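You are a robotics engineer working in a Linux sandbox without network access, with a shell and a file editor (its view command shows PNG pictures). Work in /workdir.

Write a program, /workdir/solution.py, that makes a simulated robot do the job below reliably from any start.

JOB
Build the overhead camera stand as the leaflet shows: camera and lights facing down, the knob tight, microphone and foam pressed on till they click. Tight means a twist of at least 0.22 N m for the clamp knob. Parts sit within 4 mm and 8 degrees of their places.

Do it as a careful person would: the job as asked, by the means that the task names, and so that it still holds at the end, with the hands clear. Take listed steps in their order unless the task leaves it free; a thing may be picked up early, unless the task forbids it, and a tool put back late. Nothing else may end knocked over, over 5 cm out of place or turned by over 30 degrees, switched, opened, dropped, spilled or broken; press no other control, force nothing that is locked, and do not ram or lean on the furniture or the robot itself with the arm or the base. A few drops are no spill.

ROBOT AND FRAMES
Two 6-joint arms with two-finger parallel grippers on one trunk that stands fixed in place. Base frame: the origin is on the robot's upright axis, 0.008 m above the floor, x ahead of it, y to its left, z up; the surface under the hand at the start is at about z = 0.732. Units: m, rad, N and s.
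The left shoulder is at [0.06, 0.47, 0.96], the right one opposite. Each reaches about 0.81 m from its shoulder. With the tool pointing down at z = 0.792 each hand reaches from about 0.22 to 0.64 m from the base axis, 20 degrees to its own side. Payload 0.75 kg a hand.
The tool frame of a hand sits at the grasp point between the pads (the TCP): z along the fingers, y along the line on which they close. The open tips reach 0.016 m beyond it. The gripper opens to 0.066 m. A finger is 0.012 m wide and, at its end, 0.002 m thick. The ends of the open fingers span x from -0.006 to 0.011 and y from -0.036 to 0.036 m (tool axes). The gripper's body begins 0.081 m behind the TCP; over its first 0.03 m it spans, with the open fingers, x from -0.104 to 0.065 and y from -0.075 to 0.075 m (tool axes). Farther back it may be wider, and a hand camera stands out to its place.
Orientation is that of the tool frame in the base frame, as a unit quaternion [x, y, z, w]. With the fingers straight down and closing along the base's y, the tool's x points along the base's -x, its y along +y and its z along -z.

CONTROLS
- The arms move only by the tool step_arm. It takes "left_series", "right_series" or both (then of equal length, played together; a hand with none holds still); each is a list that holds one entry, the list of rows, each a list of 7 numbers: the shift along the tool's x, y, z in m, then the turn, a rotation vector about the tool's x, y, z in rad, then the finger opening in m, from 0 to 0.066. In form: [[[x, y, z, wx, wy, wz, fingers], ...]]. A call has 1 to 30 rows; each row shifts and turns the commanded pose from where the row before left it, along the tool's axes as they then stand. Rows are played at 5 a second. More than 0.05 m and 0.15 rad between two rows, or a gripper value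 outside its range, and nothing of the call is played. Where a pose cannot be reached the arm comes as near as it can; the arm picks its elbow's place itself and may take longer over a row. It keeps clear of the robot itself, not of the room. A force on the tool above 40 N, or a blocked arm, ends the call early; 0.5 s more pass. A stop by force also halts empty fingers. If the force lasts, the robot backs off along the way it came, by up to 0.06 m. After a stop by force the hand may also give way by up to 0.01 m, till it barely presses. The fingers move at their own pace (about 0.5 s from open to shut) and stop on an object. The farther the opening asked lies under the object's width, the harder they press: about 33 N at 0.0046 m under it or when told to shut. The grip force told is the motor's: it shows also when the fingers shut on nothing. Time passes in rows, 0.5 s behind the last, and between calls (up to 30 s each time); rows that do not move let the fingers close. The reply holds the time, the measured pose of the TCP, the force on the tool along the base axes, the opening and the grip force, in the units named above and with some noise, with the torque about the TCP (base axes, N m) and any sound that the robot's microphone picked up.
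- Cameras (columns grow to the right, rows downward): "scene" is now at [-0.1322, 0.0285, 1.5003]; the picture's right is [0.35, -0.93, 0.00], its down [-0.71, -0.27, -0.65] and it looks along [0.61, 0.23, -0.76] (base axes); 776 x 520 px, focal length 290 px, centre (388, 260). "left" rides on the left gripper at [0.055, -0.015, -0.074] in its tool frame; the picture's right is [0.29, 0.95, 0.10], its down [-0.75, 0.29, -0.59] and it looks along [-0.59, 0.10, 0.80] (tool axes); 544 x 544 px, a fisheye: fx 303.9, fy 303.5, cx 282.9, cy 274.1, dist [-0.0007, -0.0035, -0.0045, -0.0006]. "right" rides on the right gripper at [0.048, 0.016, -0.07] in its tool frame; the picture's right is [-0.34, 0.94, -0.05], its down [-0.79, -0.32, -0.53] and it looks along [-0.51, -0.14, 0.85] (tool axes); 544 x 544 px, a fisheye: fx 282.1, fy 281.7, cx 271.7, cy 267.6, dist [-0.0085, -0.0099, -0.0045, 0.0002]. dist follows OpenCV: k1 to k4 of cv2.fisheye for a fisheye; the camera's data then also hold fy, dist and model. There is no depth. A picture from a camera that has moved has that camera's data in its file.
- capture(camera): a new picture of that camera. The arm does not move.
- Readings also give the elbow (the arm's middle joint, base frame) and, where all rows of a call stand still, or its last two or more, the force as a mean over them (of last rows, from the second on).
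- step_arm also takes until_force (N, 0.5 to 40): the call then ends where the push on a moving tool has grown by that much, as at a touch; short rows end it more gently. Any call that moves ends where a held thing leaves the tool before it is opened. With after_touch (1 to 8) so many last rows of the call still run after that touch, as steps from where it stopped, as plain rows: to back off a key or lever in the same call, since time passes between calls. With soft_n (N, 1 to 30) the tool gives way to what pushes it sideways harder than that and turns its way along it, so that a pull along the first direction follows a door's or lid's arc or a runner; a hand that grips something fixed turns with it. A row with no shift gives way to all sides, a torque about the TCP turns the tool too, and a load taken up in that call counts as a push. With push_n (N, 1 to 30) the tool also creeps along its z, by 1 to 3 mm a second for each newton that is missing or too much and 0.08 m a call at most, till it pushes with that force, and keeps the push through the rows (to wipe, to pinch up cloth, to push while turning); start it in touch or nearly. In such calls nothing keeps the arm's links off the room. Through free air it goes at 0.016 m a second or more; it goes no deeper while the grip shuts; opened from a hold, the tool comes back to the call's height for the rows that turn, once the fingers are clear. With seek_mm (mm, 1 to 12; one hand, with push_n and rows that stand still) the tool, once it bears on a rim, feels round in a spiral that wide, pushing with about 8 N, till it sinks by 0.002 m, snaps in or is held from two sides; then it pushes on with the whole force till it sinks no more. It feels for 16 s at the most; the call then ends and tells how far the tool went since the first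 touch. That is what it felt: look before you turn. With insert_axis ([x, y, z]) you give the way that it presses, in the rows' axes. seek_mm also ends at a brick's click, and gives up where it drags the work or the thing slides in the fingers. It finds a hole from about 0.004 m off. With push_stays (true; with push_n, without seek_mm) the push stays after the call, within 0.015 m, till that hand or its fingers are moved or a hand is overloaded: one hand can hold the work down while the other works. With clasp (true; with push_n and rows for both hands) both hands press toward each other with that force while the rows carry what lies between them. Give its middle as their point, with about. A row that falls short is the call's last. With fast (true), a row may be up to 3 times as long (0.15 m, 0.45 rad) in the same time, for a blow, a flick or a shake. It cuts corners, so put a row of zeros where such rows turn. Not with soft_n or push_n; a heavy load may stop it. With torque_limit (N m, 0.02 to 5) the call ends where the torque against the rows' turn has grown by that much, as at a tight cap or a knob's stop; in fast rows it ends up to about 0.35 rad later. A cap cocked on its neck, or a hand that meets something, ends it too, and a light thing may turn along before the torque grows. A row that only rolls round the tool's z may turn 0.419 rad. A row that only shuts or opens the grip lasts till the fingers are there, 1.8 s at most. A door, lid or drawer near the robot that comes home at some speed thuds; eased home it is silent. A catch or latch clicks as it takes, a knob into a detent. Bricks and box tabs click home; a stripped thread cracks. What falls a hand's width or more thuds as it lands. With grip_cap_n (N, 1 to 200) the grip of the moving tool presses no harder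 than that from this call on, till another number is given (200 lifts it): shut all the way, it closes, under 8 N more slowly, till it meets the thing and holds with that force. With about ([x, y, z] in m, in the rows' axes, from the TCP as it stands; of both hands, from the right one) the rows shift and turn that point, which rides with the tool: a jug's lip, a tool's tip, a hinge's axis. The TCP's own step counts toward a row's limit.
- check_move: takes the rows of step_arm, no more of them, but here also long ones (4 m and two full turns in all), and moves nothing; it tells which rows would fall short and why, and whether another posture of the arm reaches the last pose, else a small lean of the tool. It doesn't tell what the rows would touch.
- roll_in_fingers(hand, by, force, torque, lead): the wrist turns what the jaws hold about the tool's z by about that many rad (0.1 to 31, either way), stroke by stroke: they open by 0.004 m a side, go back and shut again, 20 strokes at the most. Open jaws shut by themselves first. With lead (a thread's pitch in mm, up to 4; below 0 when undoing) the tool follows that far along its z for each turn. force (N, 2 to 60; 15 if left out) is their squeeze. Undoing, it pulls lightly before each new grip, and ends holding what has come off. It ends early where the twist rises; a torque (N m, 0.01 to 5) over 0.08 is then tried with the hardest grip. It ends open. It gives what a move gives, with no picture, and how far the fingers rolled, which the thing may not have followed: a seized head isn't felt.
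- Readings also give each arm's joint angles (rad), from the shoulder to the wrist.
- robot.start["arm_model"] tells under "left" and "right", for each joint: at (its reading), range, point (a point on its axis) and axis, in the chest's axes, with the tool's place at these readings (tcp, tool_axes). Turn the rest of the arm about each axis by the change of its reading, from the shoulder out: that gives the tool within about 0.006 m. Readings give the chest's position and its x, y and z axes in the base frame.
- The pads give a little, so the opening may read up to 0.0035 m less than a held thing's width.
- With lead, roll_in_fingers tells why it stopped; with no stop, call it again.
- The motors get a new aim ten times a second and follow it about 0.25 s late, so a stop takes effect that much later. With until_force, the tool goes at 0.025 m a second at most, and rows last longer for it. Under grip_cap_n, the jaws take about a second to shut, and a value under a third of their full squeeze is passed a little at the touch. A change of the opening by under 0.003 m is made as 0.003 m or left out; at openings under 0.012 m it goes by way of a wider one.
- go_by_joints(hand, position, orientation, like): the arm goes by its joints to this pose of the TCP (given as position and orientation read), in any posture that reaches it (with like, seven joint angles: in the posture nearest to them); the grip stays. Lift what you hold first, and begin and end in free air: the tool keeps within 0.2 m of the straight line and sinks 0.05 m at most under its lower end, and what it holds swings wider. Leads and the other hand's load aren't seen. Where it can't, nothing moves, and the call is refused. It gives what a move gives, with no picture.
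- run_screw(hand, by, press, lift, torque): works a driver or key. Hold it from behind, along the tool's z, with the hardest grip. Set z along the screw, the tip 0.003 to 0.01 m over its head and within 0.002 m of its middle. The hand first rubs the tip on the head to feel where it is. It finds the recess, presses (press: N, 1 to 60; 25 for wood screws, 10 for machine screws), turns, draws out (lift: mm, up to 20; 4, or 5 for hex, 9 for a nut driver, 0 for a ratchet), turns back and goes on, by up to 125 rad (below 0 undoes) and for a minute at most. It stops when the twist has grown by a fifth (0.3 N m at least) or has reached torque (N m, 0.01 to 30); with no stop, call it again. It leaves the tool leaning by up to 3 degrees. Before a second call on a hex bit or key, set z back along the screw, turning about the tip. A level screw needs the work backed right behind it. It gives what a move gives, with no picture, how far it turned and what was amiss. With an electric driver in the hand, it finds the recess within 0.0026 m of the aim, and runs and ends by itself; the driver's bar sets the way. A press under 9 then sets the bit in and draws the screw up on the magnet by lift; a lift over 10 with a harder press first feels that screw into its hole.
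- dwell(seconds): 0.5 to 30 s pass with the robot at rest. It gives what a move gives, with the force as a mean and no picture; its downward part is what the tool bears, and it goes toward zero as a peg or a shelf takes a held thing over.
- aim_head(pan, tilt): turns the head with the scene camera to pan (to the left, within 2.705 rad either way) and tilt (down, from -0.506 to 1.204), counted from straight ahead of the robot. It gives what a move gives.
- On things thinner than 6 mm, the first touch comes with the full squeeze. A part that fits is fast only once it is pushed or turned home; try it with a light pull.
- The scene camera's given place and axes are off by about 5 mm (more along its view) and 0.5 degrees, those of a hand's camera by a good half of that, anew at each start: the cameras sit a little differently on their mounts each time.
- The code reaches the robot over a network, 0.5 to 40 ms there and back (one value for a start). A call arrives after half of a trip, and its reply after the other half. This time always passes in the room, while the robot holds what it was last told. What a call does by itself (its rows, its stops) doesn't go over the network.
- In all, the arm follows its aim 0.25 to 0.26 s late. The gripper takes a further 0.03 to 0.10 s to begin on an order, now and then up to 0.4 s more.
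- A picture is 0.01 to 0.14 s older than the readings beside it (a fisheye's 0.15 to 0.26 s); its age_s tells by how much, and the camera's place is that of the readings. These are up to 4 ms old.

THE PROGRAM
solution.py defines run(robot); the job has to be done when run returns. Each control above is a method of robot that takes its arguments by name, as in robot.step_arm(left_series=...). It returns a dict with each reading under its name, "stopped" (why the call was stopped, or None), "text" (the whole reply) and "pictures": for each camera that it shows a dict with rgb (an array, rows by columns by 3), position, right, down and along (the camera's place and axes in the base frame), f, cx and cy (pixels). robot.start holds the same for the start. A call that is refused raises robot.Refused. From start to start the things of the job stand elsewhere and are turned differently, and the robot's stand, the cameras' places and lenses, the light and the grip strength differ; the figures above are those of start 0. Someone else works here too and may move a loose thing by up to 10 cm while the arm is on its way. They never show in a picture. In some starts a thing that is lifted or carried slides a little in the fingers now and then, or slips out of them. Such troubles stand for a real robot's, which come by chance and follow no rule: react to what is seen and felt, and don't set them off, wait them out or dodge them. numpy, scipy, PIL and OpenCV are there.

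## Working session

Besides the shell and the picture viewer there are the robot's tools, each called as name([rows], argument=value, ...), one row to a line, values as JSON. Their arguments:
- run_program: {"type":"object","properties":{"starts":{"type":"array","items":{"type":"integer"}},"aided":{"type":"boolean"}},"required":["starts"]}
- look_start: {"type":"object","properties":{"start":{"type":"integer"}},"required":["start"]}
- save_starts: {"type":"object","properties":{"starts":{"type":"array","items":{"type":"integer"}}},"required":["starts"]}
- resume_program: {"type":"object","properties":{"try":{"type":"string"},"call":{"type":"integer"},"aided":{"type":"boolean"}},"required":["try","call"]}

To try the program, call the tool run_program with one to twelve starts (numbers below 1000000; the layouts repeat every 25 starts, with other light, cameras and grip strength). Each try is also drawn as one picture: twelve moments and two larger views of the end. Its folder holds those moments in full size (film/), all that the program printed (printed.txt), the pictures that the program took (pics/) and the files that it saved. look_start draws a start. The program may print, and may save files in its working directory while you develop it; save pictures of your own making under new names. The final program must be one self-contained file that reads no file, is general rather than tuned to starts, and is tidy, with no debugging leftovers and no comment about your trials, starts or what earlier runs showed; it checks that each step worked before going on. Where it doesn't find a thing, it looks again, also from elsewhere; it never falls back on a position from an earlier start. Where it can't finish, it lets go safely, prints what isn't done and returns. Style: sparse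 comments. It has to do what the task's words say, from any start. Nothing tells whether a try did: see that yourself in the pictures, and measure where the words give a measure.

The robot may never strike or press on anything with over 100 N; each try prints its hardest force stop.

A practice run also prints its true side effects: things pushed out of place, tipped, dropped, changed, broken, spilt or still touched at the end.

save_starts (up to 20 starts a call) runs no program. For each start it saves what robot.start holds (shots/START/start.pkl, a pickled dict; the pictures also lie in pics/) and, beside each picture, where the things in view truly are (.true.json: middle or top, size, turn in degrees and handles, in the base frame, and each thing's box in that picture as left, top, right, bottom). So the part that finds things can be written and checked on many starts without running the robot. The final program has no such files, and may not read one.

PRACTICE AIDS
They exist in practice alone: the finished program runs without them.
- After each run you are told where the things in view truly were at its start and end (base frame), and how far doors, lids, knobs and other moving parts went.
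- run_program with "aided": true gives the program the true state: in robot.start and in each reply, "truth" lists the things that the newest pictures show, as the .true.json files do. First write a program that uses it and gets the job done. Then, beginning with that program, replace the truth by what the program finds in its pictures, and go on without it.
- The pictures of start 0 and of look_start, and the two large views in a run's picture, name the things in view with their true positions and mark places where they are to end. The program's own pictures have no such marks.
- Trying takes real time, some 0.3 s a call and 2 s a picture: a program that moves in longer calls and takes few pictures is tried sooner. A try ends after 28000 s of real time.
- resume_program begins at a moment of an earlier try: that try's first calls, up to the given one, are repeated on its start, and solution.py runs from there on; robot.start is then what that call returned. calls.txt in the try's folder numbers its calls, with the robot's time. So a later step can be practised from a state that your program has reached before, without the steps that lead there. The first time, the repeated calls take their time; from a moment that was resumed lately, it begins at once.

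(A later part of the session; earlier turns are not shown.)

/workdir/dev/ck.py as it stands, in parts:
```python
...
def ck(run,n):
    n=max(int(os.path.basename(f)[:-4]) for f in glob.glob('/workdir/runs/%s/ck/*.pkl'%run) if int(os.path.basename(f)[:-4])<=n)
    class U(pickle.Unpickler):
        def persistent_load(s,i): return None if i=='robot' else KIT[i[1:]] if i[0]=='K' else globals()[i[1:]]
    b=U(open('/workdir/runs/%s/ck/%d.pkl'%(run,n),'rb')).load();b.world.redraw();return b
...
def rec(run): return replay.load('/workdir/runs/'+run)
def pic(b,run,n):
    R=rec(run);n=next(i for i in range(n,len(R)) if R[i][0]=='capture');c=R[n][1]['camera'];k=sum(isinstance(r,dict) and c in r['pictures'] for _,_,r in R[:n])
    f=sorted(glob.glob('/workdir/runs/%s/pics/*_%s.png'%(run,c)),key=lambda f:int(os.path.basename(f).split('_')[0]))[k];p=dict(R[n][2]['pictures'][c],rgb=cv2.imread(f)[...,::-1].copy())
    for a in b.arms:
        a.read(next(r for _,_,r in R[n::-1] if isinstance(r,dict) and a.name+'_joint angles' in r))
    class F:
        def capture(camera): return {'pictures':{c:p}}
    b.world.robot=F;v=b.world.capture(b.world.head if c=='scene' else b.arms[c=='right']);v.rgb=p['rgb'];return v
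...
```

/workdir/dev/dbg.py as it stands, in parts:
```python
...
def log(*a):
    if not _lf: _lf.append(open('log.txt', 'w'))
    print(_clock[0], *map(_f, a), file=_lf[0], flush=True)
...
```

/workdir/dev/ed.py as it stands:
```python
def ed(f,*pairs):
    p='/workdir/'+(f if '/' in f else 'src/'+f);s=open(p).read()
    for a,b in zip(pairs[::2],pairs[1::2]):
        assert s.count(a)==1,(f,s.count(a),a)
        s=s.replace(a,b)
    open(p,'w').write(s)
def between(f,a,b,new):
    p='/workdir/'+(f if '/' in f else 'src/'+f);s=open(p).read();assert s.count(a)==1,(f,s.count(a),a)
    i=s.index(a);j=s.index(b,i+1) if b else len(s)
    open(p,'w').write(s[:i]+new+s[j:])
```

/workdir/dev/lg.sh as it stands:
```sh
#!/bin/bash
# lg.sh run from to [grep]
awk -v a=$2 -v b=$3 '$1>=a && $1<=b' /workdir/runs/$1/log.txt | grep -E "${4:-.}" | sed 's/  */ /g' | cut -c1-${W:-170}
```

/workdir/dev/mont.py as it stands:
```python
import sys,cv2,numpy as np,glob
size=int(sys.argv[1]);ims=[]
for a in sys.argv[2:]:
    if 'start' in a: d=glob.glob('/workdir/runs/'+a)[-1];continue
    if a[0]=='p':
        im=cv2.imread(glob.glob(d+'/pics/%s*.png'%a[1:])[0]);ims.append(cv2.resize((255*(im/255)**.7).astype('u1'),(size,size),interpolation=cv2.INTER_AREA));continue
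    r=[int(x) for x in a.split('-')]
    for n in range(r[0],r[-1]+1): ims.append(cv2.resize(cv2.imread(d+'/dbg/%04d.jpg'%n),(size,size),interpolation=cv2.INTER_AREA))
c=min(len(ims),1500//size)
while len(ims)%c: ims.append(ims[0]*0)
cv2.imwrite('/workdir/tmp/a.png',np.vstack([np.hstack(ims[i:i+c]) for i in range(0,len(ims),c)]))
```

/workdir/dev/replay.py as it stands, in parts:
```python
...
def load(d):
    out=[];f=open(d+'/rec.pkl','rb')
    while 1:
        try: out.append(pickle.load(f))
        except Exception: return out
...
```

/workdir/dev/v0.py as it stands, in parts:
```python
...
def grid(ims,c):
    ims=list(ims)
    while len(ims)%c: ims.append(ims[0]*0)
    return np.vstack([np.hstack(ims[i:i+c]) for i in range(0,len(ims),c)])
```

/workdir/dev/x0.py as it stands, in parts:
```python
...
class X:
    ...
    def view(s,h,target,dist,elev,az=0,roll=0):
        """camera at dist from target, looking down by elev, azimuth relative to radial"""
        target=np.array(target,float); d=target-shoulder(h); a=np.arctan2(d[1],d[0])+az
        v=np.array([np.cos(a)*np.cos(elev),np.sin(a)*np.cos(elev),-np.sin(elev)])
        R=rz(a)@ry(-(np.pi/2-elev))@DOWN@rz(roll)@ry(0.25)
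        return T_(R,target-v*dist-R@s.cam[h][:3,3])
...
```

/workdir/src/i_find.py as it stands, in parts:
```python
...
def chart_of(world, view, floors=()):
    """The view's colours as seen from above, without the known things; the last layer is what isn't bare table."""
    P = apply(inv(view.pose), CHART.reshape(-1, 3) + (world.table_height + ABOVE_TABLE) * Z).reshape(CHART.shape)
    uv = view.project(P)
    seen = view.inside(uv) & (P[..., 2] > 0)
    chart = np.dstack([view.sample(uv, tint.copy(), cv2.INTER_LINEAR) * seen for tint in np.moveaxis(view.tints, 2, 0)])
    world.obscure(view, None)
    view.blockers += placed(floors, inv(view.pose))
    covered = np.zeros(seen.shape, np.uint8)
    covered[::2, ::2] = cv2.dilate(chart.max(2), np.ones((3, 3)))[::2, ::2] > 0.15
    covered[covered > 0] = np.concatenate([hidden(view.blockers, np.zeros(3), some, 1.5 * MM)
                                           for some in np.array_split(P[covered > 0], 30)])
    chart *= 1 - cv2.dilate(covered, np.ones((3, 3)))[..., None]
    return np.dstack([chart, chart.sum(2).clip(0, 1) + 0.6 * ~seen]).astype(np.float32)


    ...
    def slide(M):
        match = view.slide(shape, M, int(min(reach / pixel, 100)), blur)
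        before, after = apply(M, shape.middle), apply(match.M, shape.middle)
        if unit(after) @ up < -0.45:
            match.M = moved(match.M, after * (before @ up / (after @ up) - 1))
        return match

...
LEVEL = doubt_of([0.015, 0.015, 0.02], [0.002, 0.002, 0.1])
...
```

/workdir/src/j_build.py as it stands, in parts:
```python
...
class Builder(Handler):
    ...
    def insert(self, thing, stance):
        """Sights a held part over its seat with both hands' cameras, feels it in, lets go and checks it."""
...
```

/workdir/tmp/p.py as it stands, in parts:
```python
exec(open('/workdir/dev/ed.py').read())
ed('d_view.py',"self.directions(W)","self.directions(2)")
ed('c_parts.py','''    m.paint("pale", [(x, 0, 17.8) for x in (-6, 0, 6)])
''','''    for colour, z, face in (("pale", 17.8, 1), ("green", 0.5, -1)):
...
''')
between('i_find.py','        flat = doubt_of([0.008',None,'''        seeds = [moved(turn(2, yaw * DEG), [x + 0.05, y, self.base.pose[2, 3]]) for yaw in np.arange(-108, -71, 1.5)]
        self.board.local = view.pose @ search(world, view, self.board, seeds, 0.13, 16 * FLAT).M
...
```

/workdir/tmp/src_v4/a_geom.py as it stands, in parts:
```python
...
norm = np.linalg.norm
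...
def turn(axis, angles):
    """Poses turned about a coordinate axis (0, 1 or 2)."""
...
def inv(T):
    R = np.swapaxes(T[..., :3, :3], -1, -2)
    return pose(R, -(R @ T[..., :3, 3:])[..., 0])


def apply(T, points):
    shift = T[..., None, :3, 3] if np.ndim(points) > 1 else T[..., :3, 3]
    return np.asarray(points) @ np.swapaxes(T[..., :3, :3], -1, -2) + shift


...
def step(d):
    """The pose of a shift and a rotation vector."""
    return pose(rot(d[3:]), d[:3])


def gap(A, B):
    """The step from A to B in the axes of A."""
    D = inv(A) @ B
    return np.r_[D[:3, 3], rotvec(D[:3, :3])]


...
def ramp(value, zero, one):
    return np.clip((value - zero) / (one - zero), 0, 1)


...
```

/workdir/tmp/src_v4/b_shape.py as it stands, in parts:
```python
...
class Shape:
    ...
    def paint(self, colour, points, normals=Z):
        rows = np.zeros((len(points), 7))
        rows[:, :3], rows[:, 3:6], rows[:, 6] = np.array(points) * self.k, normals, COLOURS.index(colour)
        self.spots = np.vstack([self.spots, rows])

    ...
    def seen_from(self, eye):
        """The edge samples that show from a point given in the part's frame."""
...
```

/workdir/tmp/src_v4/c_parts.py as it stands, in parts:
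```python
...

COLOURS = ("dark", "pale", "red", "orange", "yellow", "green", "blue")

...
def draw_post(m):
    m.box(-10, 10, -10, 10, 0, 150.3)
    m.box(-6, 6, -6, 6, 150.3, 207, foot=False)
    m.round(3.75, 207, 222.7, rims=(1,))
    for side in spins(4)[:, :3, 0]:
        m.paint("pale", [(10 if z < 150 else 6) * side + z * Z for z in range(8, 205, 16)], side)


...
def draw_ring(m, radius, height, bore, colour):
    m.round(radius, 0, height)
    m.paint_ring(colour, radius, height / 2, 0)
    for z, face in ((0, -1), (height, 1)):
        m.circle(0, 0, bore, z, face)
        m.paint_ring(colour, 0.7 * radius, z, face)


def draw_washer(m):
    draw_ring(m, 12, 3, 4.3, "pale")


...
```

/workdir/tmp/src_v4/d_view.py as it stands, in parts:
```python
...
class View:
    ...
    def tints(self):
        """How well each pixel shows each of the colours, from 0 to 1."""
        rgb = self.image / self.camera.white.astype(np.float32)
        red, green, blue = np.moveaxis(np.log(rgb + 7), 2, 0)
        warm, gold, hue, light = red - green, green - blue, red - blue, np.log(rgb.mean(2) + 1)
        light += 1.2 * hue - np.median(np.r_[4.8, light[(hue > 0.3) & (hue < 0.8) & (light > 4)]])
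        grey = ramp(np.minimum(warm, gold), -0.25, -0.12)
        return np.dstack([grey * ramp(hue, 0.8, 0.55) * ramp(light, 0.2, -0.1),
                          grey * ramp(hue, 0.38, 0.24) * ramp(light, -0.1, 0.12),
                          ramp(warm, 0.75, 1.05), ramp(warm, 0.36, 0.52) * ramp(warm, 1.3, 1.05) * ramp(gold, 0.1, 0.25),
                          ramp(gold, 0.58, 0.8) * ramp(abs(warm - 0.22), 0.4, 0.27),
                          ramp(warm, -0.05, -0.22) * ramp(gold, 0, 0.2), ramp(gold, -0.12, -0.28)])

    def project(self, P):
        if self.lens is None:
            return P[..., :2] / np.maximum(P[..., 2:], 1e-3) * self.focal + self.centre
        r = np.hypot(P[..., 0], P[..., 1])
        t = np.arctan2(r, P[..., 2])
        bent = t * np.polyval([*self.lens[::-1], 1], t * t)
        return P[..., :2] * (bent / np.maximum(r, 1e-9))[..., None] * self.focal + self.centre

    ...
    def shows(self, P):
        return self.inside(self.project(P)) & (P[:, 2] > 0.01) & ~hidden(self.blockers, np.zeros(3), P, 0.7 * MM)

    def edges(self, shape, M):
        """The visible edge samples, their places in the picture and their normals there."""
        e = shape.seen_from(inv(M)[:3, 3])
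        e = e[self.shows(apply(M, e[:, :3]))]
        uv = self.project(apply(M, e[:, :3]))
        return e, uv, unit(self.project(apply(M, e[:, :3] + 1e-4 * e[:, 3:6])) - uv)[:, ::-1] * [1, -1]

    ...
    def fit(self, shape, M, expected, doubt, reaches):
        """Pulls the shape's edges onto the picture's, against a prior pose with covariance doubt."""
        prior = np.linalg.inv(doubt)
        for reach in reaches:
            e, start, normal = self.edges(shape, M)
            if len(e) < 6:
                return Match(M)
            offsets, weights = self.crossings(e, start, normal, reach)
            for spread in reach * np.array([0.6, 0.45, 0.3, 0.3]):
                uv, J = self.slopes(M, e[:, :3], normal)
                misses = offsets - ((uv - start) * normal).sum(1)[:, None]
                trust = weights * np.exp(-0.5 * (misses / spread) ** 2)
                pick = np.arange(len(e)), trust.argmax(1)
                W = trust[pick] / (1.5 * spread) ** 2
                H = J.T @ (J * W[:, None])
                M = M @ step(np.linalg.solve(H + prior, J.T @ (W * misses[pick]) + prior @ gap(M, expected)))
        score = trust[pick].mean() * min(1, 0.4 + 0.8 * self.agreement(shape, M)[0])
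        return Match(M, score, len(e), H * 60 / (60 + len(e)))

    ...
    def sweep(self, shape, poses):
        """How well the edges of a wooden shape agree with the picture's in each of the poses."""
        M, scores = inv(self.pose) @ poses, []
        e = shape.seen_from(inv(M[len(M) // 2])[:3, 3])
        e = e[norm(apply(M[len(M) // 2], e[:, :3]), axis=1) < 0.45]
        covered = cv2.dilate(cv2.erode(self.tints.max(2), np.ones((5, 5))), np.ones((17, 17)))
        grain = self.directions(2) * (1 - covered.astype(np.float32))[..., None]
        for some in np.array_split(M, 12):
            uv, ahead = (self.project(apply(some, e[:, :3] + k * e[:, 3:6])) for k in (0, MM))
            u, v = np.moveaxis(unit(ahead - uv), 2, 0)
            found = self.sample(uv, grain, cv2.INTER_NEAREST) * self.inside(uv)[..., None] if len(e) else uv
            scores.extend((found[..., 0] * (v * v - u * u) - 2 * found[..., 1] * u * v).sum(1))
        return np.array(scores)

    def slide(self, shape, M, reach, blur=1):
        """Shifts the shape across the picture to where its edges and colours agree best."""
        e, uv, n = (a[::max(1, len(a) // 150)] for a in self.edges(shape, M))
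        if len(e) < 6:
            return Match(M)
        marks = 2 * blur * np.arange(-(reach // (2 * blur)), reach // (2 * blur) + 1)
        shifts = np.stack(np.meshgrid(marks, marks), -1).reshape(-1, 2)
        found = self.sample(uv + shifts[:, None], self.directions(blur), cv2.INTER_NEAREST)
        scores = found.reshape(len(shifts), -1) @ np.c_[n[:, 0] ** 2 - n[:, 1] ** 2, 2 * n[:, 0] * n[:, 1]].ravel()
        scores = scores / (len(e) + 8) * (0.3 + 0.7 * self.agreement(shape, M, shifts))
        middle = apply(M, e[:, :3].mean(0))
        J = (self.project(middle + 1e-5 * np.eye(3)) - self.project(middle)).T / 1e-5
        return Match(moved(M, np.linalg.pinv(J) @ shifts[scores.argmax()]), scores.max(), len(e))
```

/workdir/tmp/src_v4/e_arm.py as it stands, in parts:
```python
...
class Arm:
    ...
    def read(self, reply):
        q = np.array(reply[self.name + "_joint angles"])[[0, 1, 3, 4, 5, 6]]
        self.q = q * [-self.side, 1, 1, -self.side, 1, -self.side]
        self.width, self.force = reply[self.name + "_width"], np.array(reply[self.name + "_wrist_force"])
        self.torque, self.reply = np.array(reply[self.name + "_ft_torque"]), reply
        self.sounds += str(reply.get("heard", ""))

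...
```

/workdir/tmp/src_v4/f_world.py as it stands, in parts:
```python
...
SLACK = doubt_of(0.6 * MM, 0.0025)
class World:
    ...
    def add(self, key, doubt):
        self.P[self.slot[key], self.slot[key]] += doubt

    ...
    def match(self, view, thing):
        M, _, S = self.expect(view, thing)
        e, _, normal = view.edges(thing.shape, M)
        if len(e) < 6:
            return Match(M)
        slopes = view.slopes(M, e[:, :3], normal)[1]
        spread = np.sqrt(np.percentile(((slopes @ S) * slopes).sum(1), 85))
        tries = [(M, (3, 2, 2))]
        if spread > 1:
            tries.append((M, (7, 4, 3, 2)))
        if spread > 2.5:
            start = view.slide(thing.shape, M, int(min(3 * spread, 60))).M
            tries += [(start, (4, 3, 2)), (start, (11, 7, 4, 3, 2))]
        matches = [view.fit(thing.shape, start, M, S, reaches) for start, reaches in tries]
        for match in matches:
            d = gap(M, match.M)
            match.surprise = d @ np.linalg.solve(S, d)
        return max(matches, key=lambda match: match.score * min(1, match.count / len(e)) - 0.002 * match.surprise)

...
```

```bash
cd /workdir && dev/lg.sh 020_start3 1374 1434 'press| h |plan|entered|over|EVENT' | cut -c1-150; for r in 020_start21 019_start0 019_start12; do dev/lg.sh $r 0 3000 'press' | cut -c1-100; done
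```

```text
1380 plan microphone ((right [0.435 -0.158 0.753] lean 47 w 17 2.7) (right [0.492 -0.035 0.940] lean 45 w 17 2.6))
1390 in hand vs plan [0.2 0.3 1.4 25.3 -4.7 -2.5]
1390 plan microphone ((right [0.492 -0.035 0.940] lean 45 w 17 2.9))
1409 r over 9.6 [0.000 0.000 0.000] [1.0 -0.6 0.2 -3.5 0.1 -3.8] F [0.600 0.200 -0.200] w 15.7 
1410 r h 7.3 [-0.0 0.0 -0.5 -3.2 6.6 -0.1] F [0.7 0.4 1.5] w 15.7 
1411 r h 5.3 [0.1 -0.5 -2.7 -3.9 2.6 0.1] F [-2.3 -2.3 -0.5] w 15.7 
1412 r h 3.3 [0.2 -0.8 -1.6 -4.2 3.4 -2.5] F [0.000 0.500 0.400] w 15.7 
1413 entered 0.6 4.8 0.2
1414 r h 1.0 [-0.2 -1.0 -2.2 -2.3 0.7 0.5] F [0.7 -0.1 2.2] w 15.7 
1415 r h -1.0 [-0.6 -1.8 -3.5 -10.0 3.3 3.1] F [-2.2 -2.1 2.5] w 15.7 
1416 r h -3.5 [-1.3 -1.7 -6.2 -15.0 5.0 3.4] F [-0.8 -1.1 7.7] w 15.7 
1417 r h -0.3 [-0.4 -2.2 -3.1 -12.7 2.4 2.9] F [-1.2 -1.4 2.6] w 15.7 
1418 r h -2.8 [-0.4 -1.4 -5.4 -11.1 3.9 -2.3] F [0.5 1.2 4.7] w 15.7 
1419 r press 6 [1.8 2.6 14.8] F [1.4 1.2 9.7] w 15.7 
1420 r press 10 [0.4 1.7 9.4] F [0.0 0.6 13.4] w 15.7 
1421 r press 14 [0.8 1.7 10.9] F [2.7 2.3 15.9] w 15.7 
1422 EVENT snap None
1422 r press 18 [2.5 -0.2 20.1] F [4.7 6.0 19.2] w 15.9 snap
1427 plan microphone ((right [0.491 -0.036 0.940] lean 46 w 17 2.8))
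1430 EVENT thud stopped in row 7 (right hand): the held thing left the tool; the commanded pose is now the measured one
1134 r press 6 [1.1 1.7 13.9] F [1.9 2.2 9.6] w 15.7 
1135 r press 10 [0.1 1.4 13.2] F [0.5 0.4 13.3] w 15.7 snap
982 r press 6 [2.2 0.0 15.1] F [2.5 4.4 11.1] w 16.1 
983 r press 10 [1.1 0.8 12.1] F [-1.2 -0.5 13.7] w 16.1 
984 r press 14 [0.7 -0.1 12.8] F [1.8 5.3 15.6] w 16.1 snap
1099 r press 6 [1.2 1.8 15.6] F [-2.2 -2.8 10.3] w 15.8 
1100 r press 10 [0.4 0.4 15.1] F [-4.0 -3.8 14.3] w 15.9 snap
```

```bash
cd /workdir && dev/lg.sh 020_start1 95 104 | cut -c1-150 | tail -5; dev/lg.sh 020_start21 953 970 'camera|EVENT|closed' | cut -c1-150; dev/lg.sh 020_start8 321 345 'washer' | cut -c1-150;  dev/lg.sh 020_start23 91 112 'post' | cut -c1-150; cat > tmp/t2.py <<'E'
exec(open('/workdir/dev/ck.py').read())
R=rec('020_start21')
print([k for k in R[12][2]],R[12][2]['text'][:300]); print(R[957][2]['text'][:200], len(R[957][1]['right_series'][0]))
print([k for k in R[1][2]])
E
python3 tmp/t2.py
```

```text
98 l at part [1.0 -0.6 1.9 -5.5 -10.4 5.7] F [-4.4 3.3 1.4] w 32.9 
99 l closed 18.82 F [2.8 -1.8 3.1] w 18.1 
100 EVENT None stopped in row 5 (left hand): the held thing left the tool; the commanded pose is now the measured one
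101 TROUBLE the left arm stopped: stopped in row 5 (left hand): the held thing left the tool; the commanded pose is now the measured one
104 ===== post t 150 cpu 26
953 see 659 r camera track ok 0.69 n189 s1 [0.2 0.4 -0.1 22.8 7.1 2.6]
956 r closed 55.63 F [3.2 1.5 2.5] w 55.0 
957 EVENT None stopped in row 5 (right hand): the held thing left the tool; the commanded pose is now the measured one
961 ===== camera t 1478 cpu 225
965 lead [0.590 -0.099 0.755] ((0.8 camera))
968 see 662 r camera recognise foot 3 ok 0.85 n277 s0 
321 ===== washer t 450 cpu 63
327 see 228 l washer recognise foot 14 ok 0.82 n87 s0 [0.4 0.6 0.4 3.8 -19.8 0.0]
330 see 232 l washer track ok 0.78 n86 s0 [0.0 -0.0 0.1 -1.5 -1.1 -0.0]
330 plan washer ((left [0.440 0.352 0.746] lean 7 w 24 0.2) (left [0.486 0.141 0.956] lean 8 w 24 0.8))
334 see 233 l washer track BAD 0.29 n68 s0 [-0.6 -0.3 -0.9 8.8 3.5 -0.0]
334 TROUBLE the washer isn't where it was
336 ===== washer t 477 cpu 66
340 see 237 l washer recognise foot 14 BAD 0.31 n84 s0 [-0.5 -0.2 -0.6 -28.4 -44.5 176.3]
343 lead [0.439 0.352 0.751] ((0.7 washer))
91 see 128 r post recognise foot 5 ok 0.61 n184 s0 
91 ===== post t 156 cpu 49
94 see 134 r post recognise foot 6 ok 0.67 n222 s0 [0.1 -1.1 0.6 9.3 5.5 28.4]
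97 see 138 r post track ok 0.73 n144 s10 [1.9 -0.2 -1.7 1.1 1.4 -8.9]
97 plan post ((left [0.500 -0.119 0.749] lean 45 w 20 9) (left [0.431 0.020 0.750] lean 45 w 20 2))
103 see 139 l post track BAD 0.06 n172 s2 [1.7 -0.6 -0.3 -3.5 -17.3 -5.3]
103 TROUBLE the post isn't where it was
105 ===== post t 178 cpu 51
111 see 145 r post recognise foot 6 ok 0.64 n224 s0 [-1.4 -0.1 1.2 -0.8 -8.4 12.1]
['stopped', 'text', 'taken', 'pictures'] taken
time_s: 1474.2
left_position: [0.3238, 0.4409, 1.115]
left_orientation: [0.049, 0.991, -0.011, 0.121]
left_wrist_force: [-0.4, -0.5, -0.7]
left_ft_torque: [-0.01, 0.06, -0.02]
left_width: 0.0659
left_ 5
['stopped', 'text', 'time_s', 'left_position', 'left_orientation', 'left_wrist_force', 'left_ft_torque', 'left_width', 'left_grip_force', 'left_joint angles', 'left_elbow', 'right_position', 'right_orientation', 'right_wrist_force', 'right_ft_torque', 'right_width', 'right_grip_force', 'right_joint angles', 'right_elbow', 'chest position', 'chest axes', 'head pan, tilt', 'pictures']
```

```bash
cd /workdir && dev/lg.sh 020_start8 343 415 'washer' | cut -c1-100 | head -14; python3 dev/mont.py 300 020_start8 228 232 233 237
```

```text
343 lead [0.439 0.352 0.751] ((0.7 washer))
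346 see 246 l washer recognise foot 13 ok 0.81 n85 s0 
349 see 250 l washer recognise foot 14 ok 0.80 n86 s0 [-0.1 0.2 -0.5 30.7 5.6 -0.5]
352 see 253 l washer track ok 0.83 n83 s1 [-0.5 -0.1 -0.5 -2.9 -5.9 -0.0]
352 plan washer ((left [0.440 0.352 0.745] lean 7 w 24 0.2) (left [0.486 0.142 0.956] lean 8 w 24 0.
356 see 254 l washer track ok 0.79 n85 s1 [-0.4 -0.6 -1.1 14.7 -2.5 -0.0]
358 see 255 l washer track ok 0.79 n85 s0 [-0.0 -0.0 0.4 -0.4 3.5 -0.0]
364 see 256 l washer track ok 0.83 n65 s0 [0.1 -0.2 -0.1 7.3 1.9 -0.0]
364 plan washer ((left [0.486 0.142 0.959] lean 7 w 24 0.7))
367 see 257 l washer track BAD 0.37 n65 s0 [-0.0 -0.1 0.0 -2.2 -9.4 0.0]
367 see 258 l washer rival BAD 0.38 n66 s0 [0.1 -0.3 0.3 -5.7 -26.6 -237.9]
372 see 264 l washer track BAD 0.40 n65 s0 [0.0 -0.2 0.2 -8.8 -11.1 0.0]
372 see 265 l washer rival BAD 0.43 n66 s0 [0.1 -0.4 0.5 -12.8 -29.0 -237.8]
373 see 275 r washer track ok 0.44 n26 s0 [-0.1 -0.1 0.2 3.4 4.1 -0.0]
```

View /workdir/tmp/a.png

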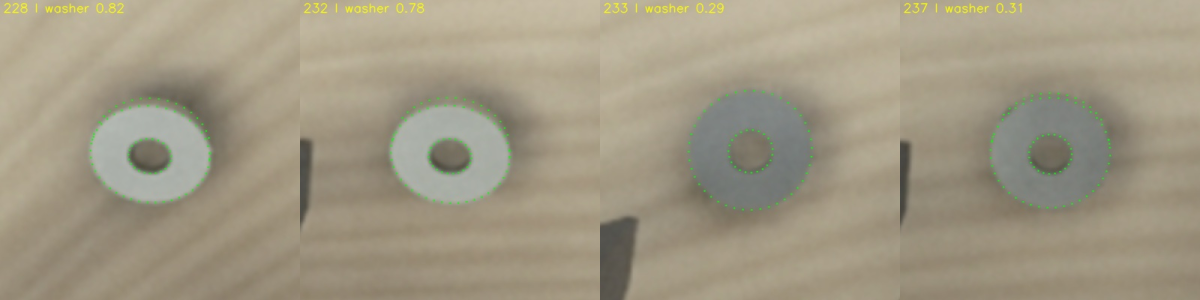

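```bash
cd /workdir && python3 - <<'E'
import sys;sys.path.insert(0,'dev')
from ed import *
ed('c_parts.py','"green", "blue")','"green", "blue", "steel")',
 'm.paint("pale", [(10 if z < 150','m.paint("steel", [(10 if z < 150',
 'draw_ring(m, 12, 3, 4.3, "pale")','draw_ring(m, 12, 3, 4.3, "steel")')
between('d_view.py','        return np.dstack([grey * ramp(hue, 0.8','    def project(','''        bright = [ramp(warm, 0.75, 1.05), ramp(warm, 0.36, 0.52) * ramp(warm, 1.3, 1.05) * ramp(gold, 0.1, 0.25),
                  ramp(gold, 0.58, 0.8) * ramp(abs(warm - 0.22), 0.4, 0.27),
                  ramp(warm, -0.05, -0.22) * ramp(gold, 0, 0.2), ramp(gold, -0.12, -0.28)]
        neutral = grey * ramp(hue, 0.38, 0.24)
        return np.dstack([grey * ramp(hue, 0.8, 0.55) * ramp(light, 0.2, -0.1), neutral * ramp(light, -0.1, 0.12),
                          *bright, np.maximum(neutral, 0.45 * (1 - np.max(bright, 0)))])

''')
ed('d_view.py','''    def edges(self, shape, M):
        """The visible edge samples, their places in the picture and their normals there."""
        e = shape.seen_from(inv(M)[:3, 3])
        e = e[self.shows(apply(M, e[:, :3]))]
''','''    def edges(self, shape, M, fine=True):
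        """The visible edge samples, their places in the picture and their normals there. Fine ones include the grid."""
        e = shape.seen_from(inv(M)[:3, 3])
        e = e[self.shows(apply(M, e[:, :3])) & (fine | (e[:, 12] < 1))]
''','e, start, normal = self.edges(shape, M)','e, start, normal = self.edges(shape, M, reach < 5)',
'for a in self.edges(shape, M))','for a in self.edges(shape, M, False))',
'cv2.erode(self.tints.max(2)','cv2.erode(self.tints[..., :-1].max(2)')
ed('i_find.py','for tint in np.moveaxis(view.tints, 2, 0)])','for tint in np.moveaxis(view.tints, 2, 0)[:-1]])')
ed('f_world.py','''            tries += [(start, (4, 3, 2)), (start, (11, 7, 4, 3, 2))]
''','''            tries += [(start, (4, 3, 2)), (start, (11, 7, 4, 3, 2))]
        if spread > 10:
            tries += [(view.slide(thing.shape, start, 100, 2).M, (20, 12, 7, 5, 3, 2)) for start in turn(2, [0, -0.09, 0.09]) @ M]
''')
E
cat > tmp/t3.py <<'E'
exec(open('/workdir/dev/ck.py').read())
rng=np.random.default_rng(int(sys.argv[1]))
for run in sys.argv[2:]:
    out=[]
    for n in (12,15,24,27):
        b=ck(run,100);w=b.world;v=pic(b,run,n);a=v.camera
        for t in b.things.values():
            if t is not b.base: t.local=None
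        w.add((a,'slack'),SLACK*4)
        m0=w.match(v,b.base);o=a.offsets.copy()
        sig=np.array([0.02, 0.01, 0.012,0.045, 0.035, 0.03]);w.add((a,'offsets'),np.diag(sig**2));w.add((b.base,'local'),LEVEL);w.P[0,0]=.03**2
        L=b.base.local.copy()
        for k in range(5):
            a.offsets=o+1.7*sig*rng.normal(size=6);b.base.local=L@step(np.sqrt(np.diag(LEVEL))*rng.normal(size=6)*.6)
            m=w.match(v,b.base);d=norm(gap(m0.M,m.M)[:3])*1000
            out.append('%.2f%s'%(m.score,'!%.0f'%d if d>4 else ''))
    print(run,*out)
E
head -5 dev/data.py; (python3 tmp/t3.py 1 019_start0 019_start12 020_start1 & python3 tmp/t3.py 2 020_start3 020_start8 020_start21; wait)
```

```text
exec(open('/workdir/dev/lib.py').read())
NAMES={'stand base':'base','post':'post','lamp yoke':'yoke','spacer block':'spacer','boom':'boom','washer':'washer','counterweight':'weight','camera':'camera','puck light':'first light','spare battery':'battery','clamp knob':'knob','microphone':'microphone','foam windshield':'foam'}
STARTS=[1,7,10,11,14,22,23,24,30,34]
def raw(st): return pickle.load(open('/workdir/runs/016_start%d/views.pkl'%st,'rb'))
def mont(ims,size,name='/workdir/tmp/a.png',tags=None,W=1500):
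019_start0 0.77 0.77 0.77 0.77 0.77 0.80 0.24!6 0.80 0.28!23 0.80 0.17!45 0.69 0.69 0.69 0.69 0.17!24 0.67 0.67 0.67 0.67
019_start12 0.68 0.68 0.68 0.68 0.68 0.74 0.74 0.74 0.74 0.74 0.75 0.75 0.75 0.75 0.75 0.77 0.77 0.77 0.26!5 0.77
020_start1 0.77 0.77 0.77 0.77 0.77 0.79 0.24!8 0.79 0.23!52 0.14!56 0.76 0.76 0.76 0.76 0.76 0.64 0.64 0.64 0.64 0.17!20
020_start3 0.67 0.67 0.67 0.67 0.67 0.29!10 0.78 0.78 0.78 0.78 0.79 0.79 0.79 0.79 0.79 0.80 0.80 0.80 0.19!59 0.13!71
020_start8 0.76 0.76 0.75 0.76 0.17!9 0.87 0.16!52 0.87 0.87 0.69 0.76 0.76 0.76 0.76 0.76 0.80 0.28!4 0.21!24 0.80 0.20!7
020_start21 0.70 0.69 0.69 0.69 0.69 0.76 0.76 0.76 0.76 0.76 0.77 0.77 0.77 0.77 0.77 0.78 0.23!9 0.78 0.78 0.78
```

```bash
cd /workdir && python3 - <<'E'
import sys;sys.path.insert(0,'dev')
from ed import *
ed('f_world.py','''            tries += [(view.slide(thing.shape, start, 100, 2).M, (20, 12, 7, 5, 3, 2)) for start in turn(2, [0, -0.09, 0.09]) @ M]
''','''            starts = [view.slide(thing.shape, start, 100, 2).M for start in turn(2, [0, -0.09, 0.09]) @ M]
            tries += [(start, (40, 25, 25, 15, 15, 9, 5, 3, 2)) for start in [M, *starts]]
''')
E
(python3 tmp/t3.py 1 019_start0 019_start12 020_start1 & python3 tmp/t3.py 2 020_start3 020_start8 020_start21; wait)
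```

```text
020_start3 0.67 0.67 0.67 0.67 0.67 0.39!5 0.78 0.78 0.78 0.78 0.79 0.79 0.79 0.79 0.79 0.80 0.80 0.80 0.16!62 0.12!98
020_start8 0.76 0.76 0.75 0.76 0.76 0.87 0.20!33 0.87 0.87 0.29!16 0.76 0.76 0.76 0.76 0.76 0.80 0.80 0.27!21 0.80 0.80
020_start21 0.70 0.69 0.69 0.69 0.69 0.76 0.76 0.76 0.76 0.76 0.77 0.77 0.77 0.77 0.77 0.78 0.78 0.78 0.78 0.78
019_start0 0.77 0.77 0.77 0.77 0.77 0.80 0.80 0.80 0.80 0.80 0.48 0.69 0.69 0.69 0.69 0.67 0.67 0.67 0.67 0.67
019_start12 0.68 0.68 0.68 0.68 0.68 0.74 0.74 0.74 0.74 0.74 0.75 0.75 0.75 0.75 0.75 0.77 0.77 0.77 0.77 0.77
020_start1 0.77 0.77 0.77 0.77 0.77 0.79 0.79 0.79 0.79 0.79 0.76 0.76 0.76 0.76 0.76 0.64 0.64 0.64 0.64 0.18!21
```

```bash
cd /workdir && cat dev/p25.sh; cat dev/plan25.py 2>/dev/null | head -70; ls dev; grep -n knob runs/020_start23/log.txt | head -5
```

```text
cd /workdir;(python3 dev/plan25.py "range(0,25,2)" "$@" > tmp/p0.txt 2>&1 &  python3 dev/plan25.py "range(1,25,2)" "$@" > tmp/p1.txt 2>&1; wait); sort -n tmp/p0.txt tmp/p1.txt
exec(open('/workdir/dev/data.py').read())
def truth_builder(st):
    class R: start=pickle.load(open('/workdir/shots/%d/start.pkl'%st,'rb'))
    b=Builder(R);w=b.world;tr={}
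    for c in('scene','left','right'):
        for t in json.load(open('/workdir/shots/%d/pics/000_%s.true.json'%(st,c)))['things']:
            n=NAMES.get(t['name'],t['name'])
            if n=='first light' and n in tr and norm(np.subtract(tr[n]['centre'],t['centre']))>.01: n='second light'
            tr[n]=t
    tr.setdefault('camera stand board',dict(centre=np.add(tr['post']['centre'],[-.07,0,0]),yaw=-90,tilt=0));byaw=tr['camera stand board']['yaw']
    w.scale=tr['base']['size'][0]/.2;w.redraw();z=tr['base']['foot_top_z'][0];w.table_height=z-.008
    for n,t in tr.items():
        n={'camera stand leaflet':'leaflet','camera stand board':'board'}.get(n,n)
        if n not in b.things: continue
        th=b.things[n];R=rot(Z*t['yaw']*DEG)
        if n in('camera','yoke'): R=R@[r for r in th.rests if r[2,2]>.9][0]
        if t['tilt']>45: R=R@rot(X*t['tilt']*DEG)
        if n=='post': R=rot(Z*(byaw+90)*DEG)@rot(X*90*DEG)
        T=th.around(np.array(t['centre']),R)
        if n=='board': T[2,3]=z
        else: T[2,3]+=t['foot_top_z'][0]-apply(T,th.shape.points)[:,2].min()*(n!='base')-T[2,3]*(n=='base')
        w.put(th,T,LEVEL)
    if not b.things['washer'].known: w.put(b.things['washer'],b.board.pose@pose(p=np.array([-235,-30,7])*w.scale*MM),LEVEL)
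    for a in b.arms: a.q=a.home
    return b
if __name__=='__main__':
  for st in eval(sys.argv[1]):
    b=truth_builder(st);r=[];t0=time.time()
    for n in sum(STEPS,[]):
        th=b.things[n]
        if th.known and (len(sys.argv)<3 or n in sys.argv[2:]):
            try:
                P=b.plan(th)
                if not P: raise Trouble
                (len(P)>2 or max(s.cost for s in P)>6) and r.append(n[:3]+' '+','.join('%s%.0f:%.0f'%(s.arm.name[0]+'~'*(not s.grasp.firm),angle((s.T@s.grasp.T)[:3,2],-Z)/DEG,s.cost) for s in P))
            except Trouble:
                p=Planner(b.world,th,b.goals(th));o=[]
                for k in(0,-1):
                    for a in b.arms:
                        H=[h for h,(x,g) in enumerate(p.holds) if x is a and np.isfinite(p.best[k,h])]
                        o.append('%d/%d'%(sum(np.isfinite(p.places[k].crowding(p.spaces[a],p.holds[h][1],np.flatnonzero(np.isfinite(p.tables[k][h]).any(1)))).any() for h in H),len(H)))
                r.append(n.upper()+' goal %s %s start %s %s'%tuple(o))
        b.world.put(th,b.seat(th),LEVEL,b.carrier(th))
    print(st,'yaw %.0f'%(heading(b.base.pose[:3,0])/DEG),b.base.pose[:2,3],' | '.join(r),'%.0fs'%(time.time()-t0),flush=True)
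__pycache__
an1.py
an10.py
an11.py
an12.py
an13.py
an14.py
an15.py
an16.py
an17.py
an18.py
an19.py
an2.py
an20.py
an21.py
an22.py
an23.py
an24.py
an25.py
an26.py
an27.py
an3.py
an4.py
an5.py
an6.py
an7.py
an8.py
an9.py
ck.py
data.py
dbg.py
e1.py
e2.py
e3.py
e4.py
e5.py
e6.py
e7.py
e8.py
ed.py
fit0.py
lg.sh
lib.py
main.py
mem.sh
models.py
mont.py
p25.sh
plan25.py
replay.py
resume.py
sc.py
sum.py
u.py
v0.py
x0.py
21:36     see 18 l knob recognise foot 5 BAD 0.30 n26 s0 
23:36 lead [0.311 0.201 0.748] ((0.81 second light) (0.75 knob))
33:39     see 28 l knob recognise foot -5 BAD 0.53 n54 s0 
34:39     see 29 l knob recognise foot 5 BAD 0.36 n76 s0 
44:42     see 37 l knob recognise foot -0 BAD 0.50 n156 s0 
```

```bash
cd /workdir && grep -E "(knob|foam) recognise.* ok" runs/020_start23/log.txt | head -5; python3 - <<'E'
import json
for t in json.load(open('/workdir/shots/23/pics/000_scene.true.json'))['things']:
    if t['name'] in('clamp knob','foam windshield','camera stand board','camera stand leaflet'): print({k:v for k,v in t.items() if k!='box'})
E
python3 dev/mont.py 350 020_start23 $(grep -E "(knob|foam) (recognise|track).* ok" runs/020_start23/log.txt | head -4 | awk '{print $3}')
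```

```text
50     see 49 r foam recognise foot 3 ok 0.72 n121 s0 
66     see 83 r knob recognise foot 5 ok 0.78 n97 s0 
77     see 107 l knob recognise foot 10 ok 0.56 n128 s0 
202     see 195 l knob recognise foot 9 ok 0.73 n68 s0 
{'name': 'clamp knob', 'centre': [0.619, 0.049, 0.744], 'size': [0.034, 0.034, 0.02], 'yaw': -162.0, 'tilt': 47, 'foot_top_z': [0.722, 0.767]}
{'name': 'foam windshield', 'centre': [0.618, -0.18, 0.744], 'size': [0.024, 0.024, 0.025], 'yaw': -8.0, 'tilt': 161, 'foot_top_z': [0.728, 0.761]}
{'name': 'camera stand board', 'centre': [0.439, -0.01, 0.74], 'size': [0.788, 0.315, 0.017], 'yaw': -96.0, 'tilt': 0, 'foot_top_z': [0.732, 0.749]}
{'name': 'camera stand leaflet', 'centre': [0.756, -0.056, 0.868], 'size': [0.431, 0.198, 0.273], 'yaw': -101.0, 'tilt': 0, 'foot_top_z': [0.732, 1.004]}
```

View /workdir/tmp/a.png

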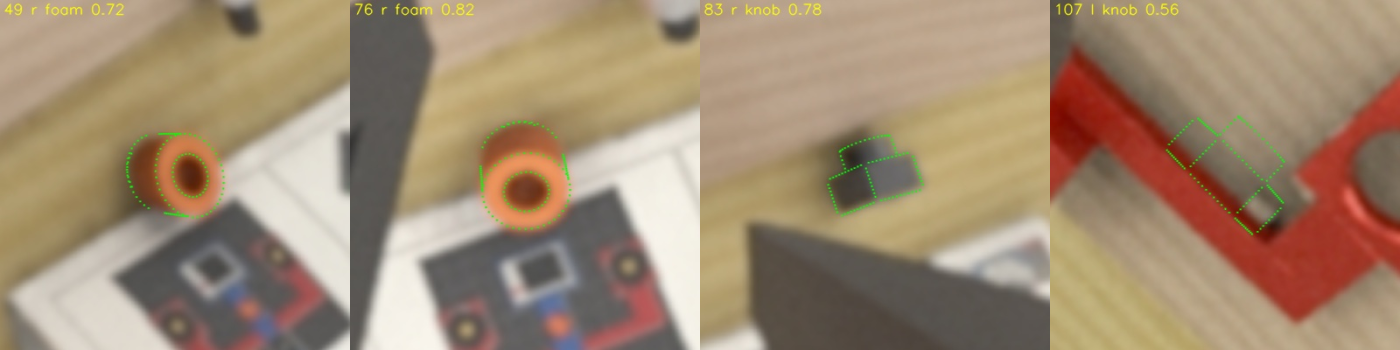

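```bash
cd /workdir && cat > dev/mis.py <<'E'
import sys,glob,re,collections,numpy as np
D=collections.defaultdict(list)
for d in sorted(sum((glob.glob('/workdir/runs/'+a) for a in sys.argv[1:]),[])):
    s={}
    for l in open(d+'/log.txt'):
        w=l.split()
        if len(w)>4 and w[1]=='misfit':
            v=list(map(float,w[-3:]))
            if v[1]<2.6 and v[0]<3: s.setdefault(w[2],v)
    for k in s: D[k].append(s[k])
for k,v in D.items():
    v=np.array(v);print('%-10s n%d aside %.1f/%.1f above %.1f+-%.1f [%.1f %.1f] askew %.1f/%.1f'%(k,len(v),v[:,0].mean(),v[:,0].max(),v[:,1].mean(),v[:,1].std(),v[:,1].min(),v[:,1].max(),v[:,2].mean(),v[:,2].max()))
E
python3 dev/mis.py '019*' 020_start3 020_start8 020_start21
```

```text
post       n5 aside 0.8/1.3 above -0.3+-0.1 [-0.4 -0.1] askew 0.5/0.7
yoke       n5 aside 0.5/0.7 above 0.5+-0.4 [-0.1 0.9] askew 1.6/1.8
spacer     n5 aside 0.6/1.0 above 0.6+-0.5 [-0.1 1.2] askew 1.3/2.1
boom       n5 aside 0.4/0.6 above 1.1+-0.8 [-0.0 2.1] askew 1.8/2.0
washer     n5 aside 0.4/0.7 above 1.0+-0.6 [0.1 1.8] askew 1.5/1.8
knob       n5 aside 0.4/1.0 above 1.8+-0.5 [1.3 2.5] askew 0.4/0.7
battery    n4 aside 1.0/1.2 above 1.4+-0.5 [0.8 2.0] askew 1.7/2.5
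first      n4 aside 1.4/2.5 above -0.0+-0.4 [-0.6 0.5] askew 2.2/2.8
second     n4 aside 1.5/2.2 above -0.8+-0.6 [-1.6 0.2] askew 2.0/2.5
weight     n4 aside 0.7/1.5 above -0.2+-0.1 [-0.3 -0.1] askew 0.2/0.3
camera     n4 aside 0.7/1.1 above 1.5+-0.2 [1.3 1.7] askew 0.8/1.3
microphone n3 aside 0.2/0.3 above 0.1+-0.1 [-0.1 0.2] askew 1.4/1.7
foam       n3 aside 0.6/1.0 above -0.4+-0.0 [-0.5 -0.4] askew 0.4/0.6
```

```bash
cd /workdir && for r in 019_start0 019_start12 020_start21 020_start3 020_start8; do grep "misfit knob" runs/$r/log.txt | awk '{printf "%s ",$5}'; echo; awk '/===== knob/{f=1} /===== tighten/{f=0} f' runs/$r/log.txt | grep -E " (h|over) " | tail -7 | sed 's/[][]/ /g' | awk '{if($3=="h") printf "%.1f(%.0f) ",$4-$7,$14; else printf "| "}'; echo; grep twists runs/$r/log.txt | wc -l; grep " strokes" runs/$r/log.txt; done
```

```text
7.4 7.4 6.4 5.2 3.9 2.8 1.6 1.5 
| 13.2(8) 12.3(12) | 7.8(5) 8.3(11) 
6
408 strokes left 0 60
8.3 8.3 7.1 5.9 4.7 3.6 2.6 1.4 0.3 -0.1 
| 10.3(0) 7.6(6) 8.0(6) 
8
356 strokes left 0 60
544 strokes left 0 60
7.2 7.2 7.1 5.8 4.7 3.6 2.4 1.4 0.3 -0.1 
| 8.1(-1) 7.5(11) 6.3(1) 7.1(8) 
7
473 strokes left 0 60
6.6 6.6 6.5 6.1 5.9 5.6 5.5 5.0 4.7 4.4 4.1 3.7 3.8 3.2 2.9 2.5 2.0 1.8 1.5 1.2 0.7 0.6 0.2 0.1 0.2 
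11.4(1) 11.3(-1) 6.3(2) 7.0(1) 6.0(8) 7.2(-2) 7.7(3) 
22
670 strokes right 40 18
9.8 9.8 9.6 8.4 7.1 6.0 4.9 3.6 2.6 1.3 0.9 
| 9.6(4) 9.4(6) 8.9(7) 10.2(7) 10.5(2) 9.8(13) 
8
736 strokes left 0 60
```

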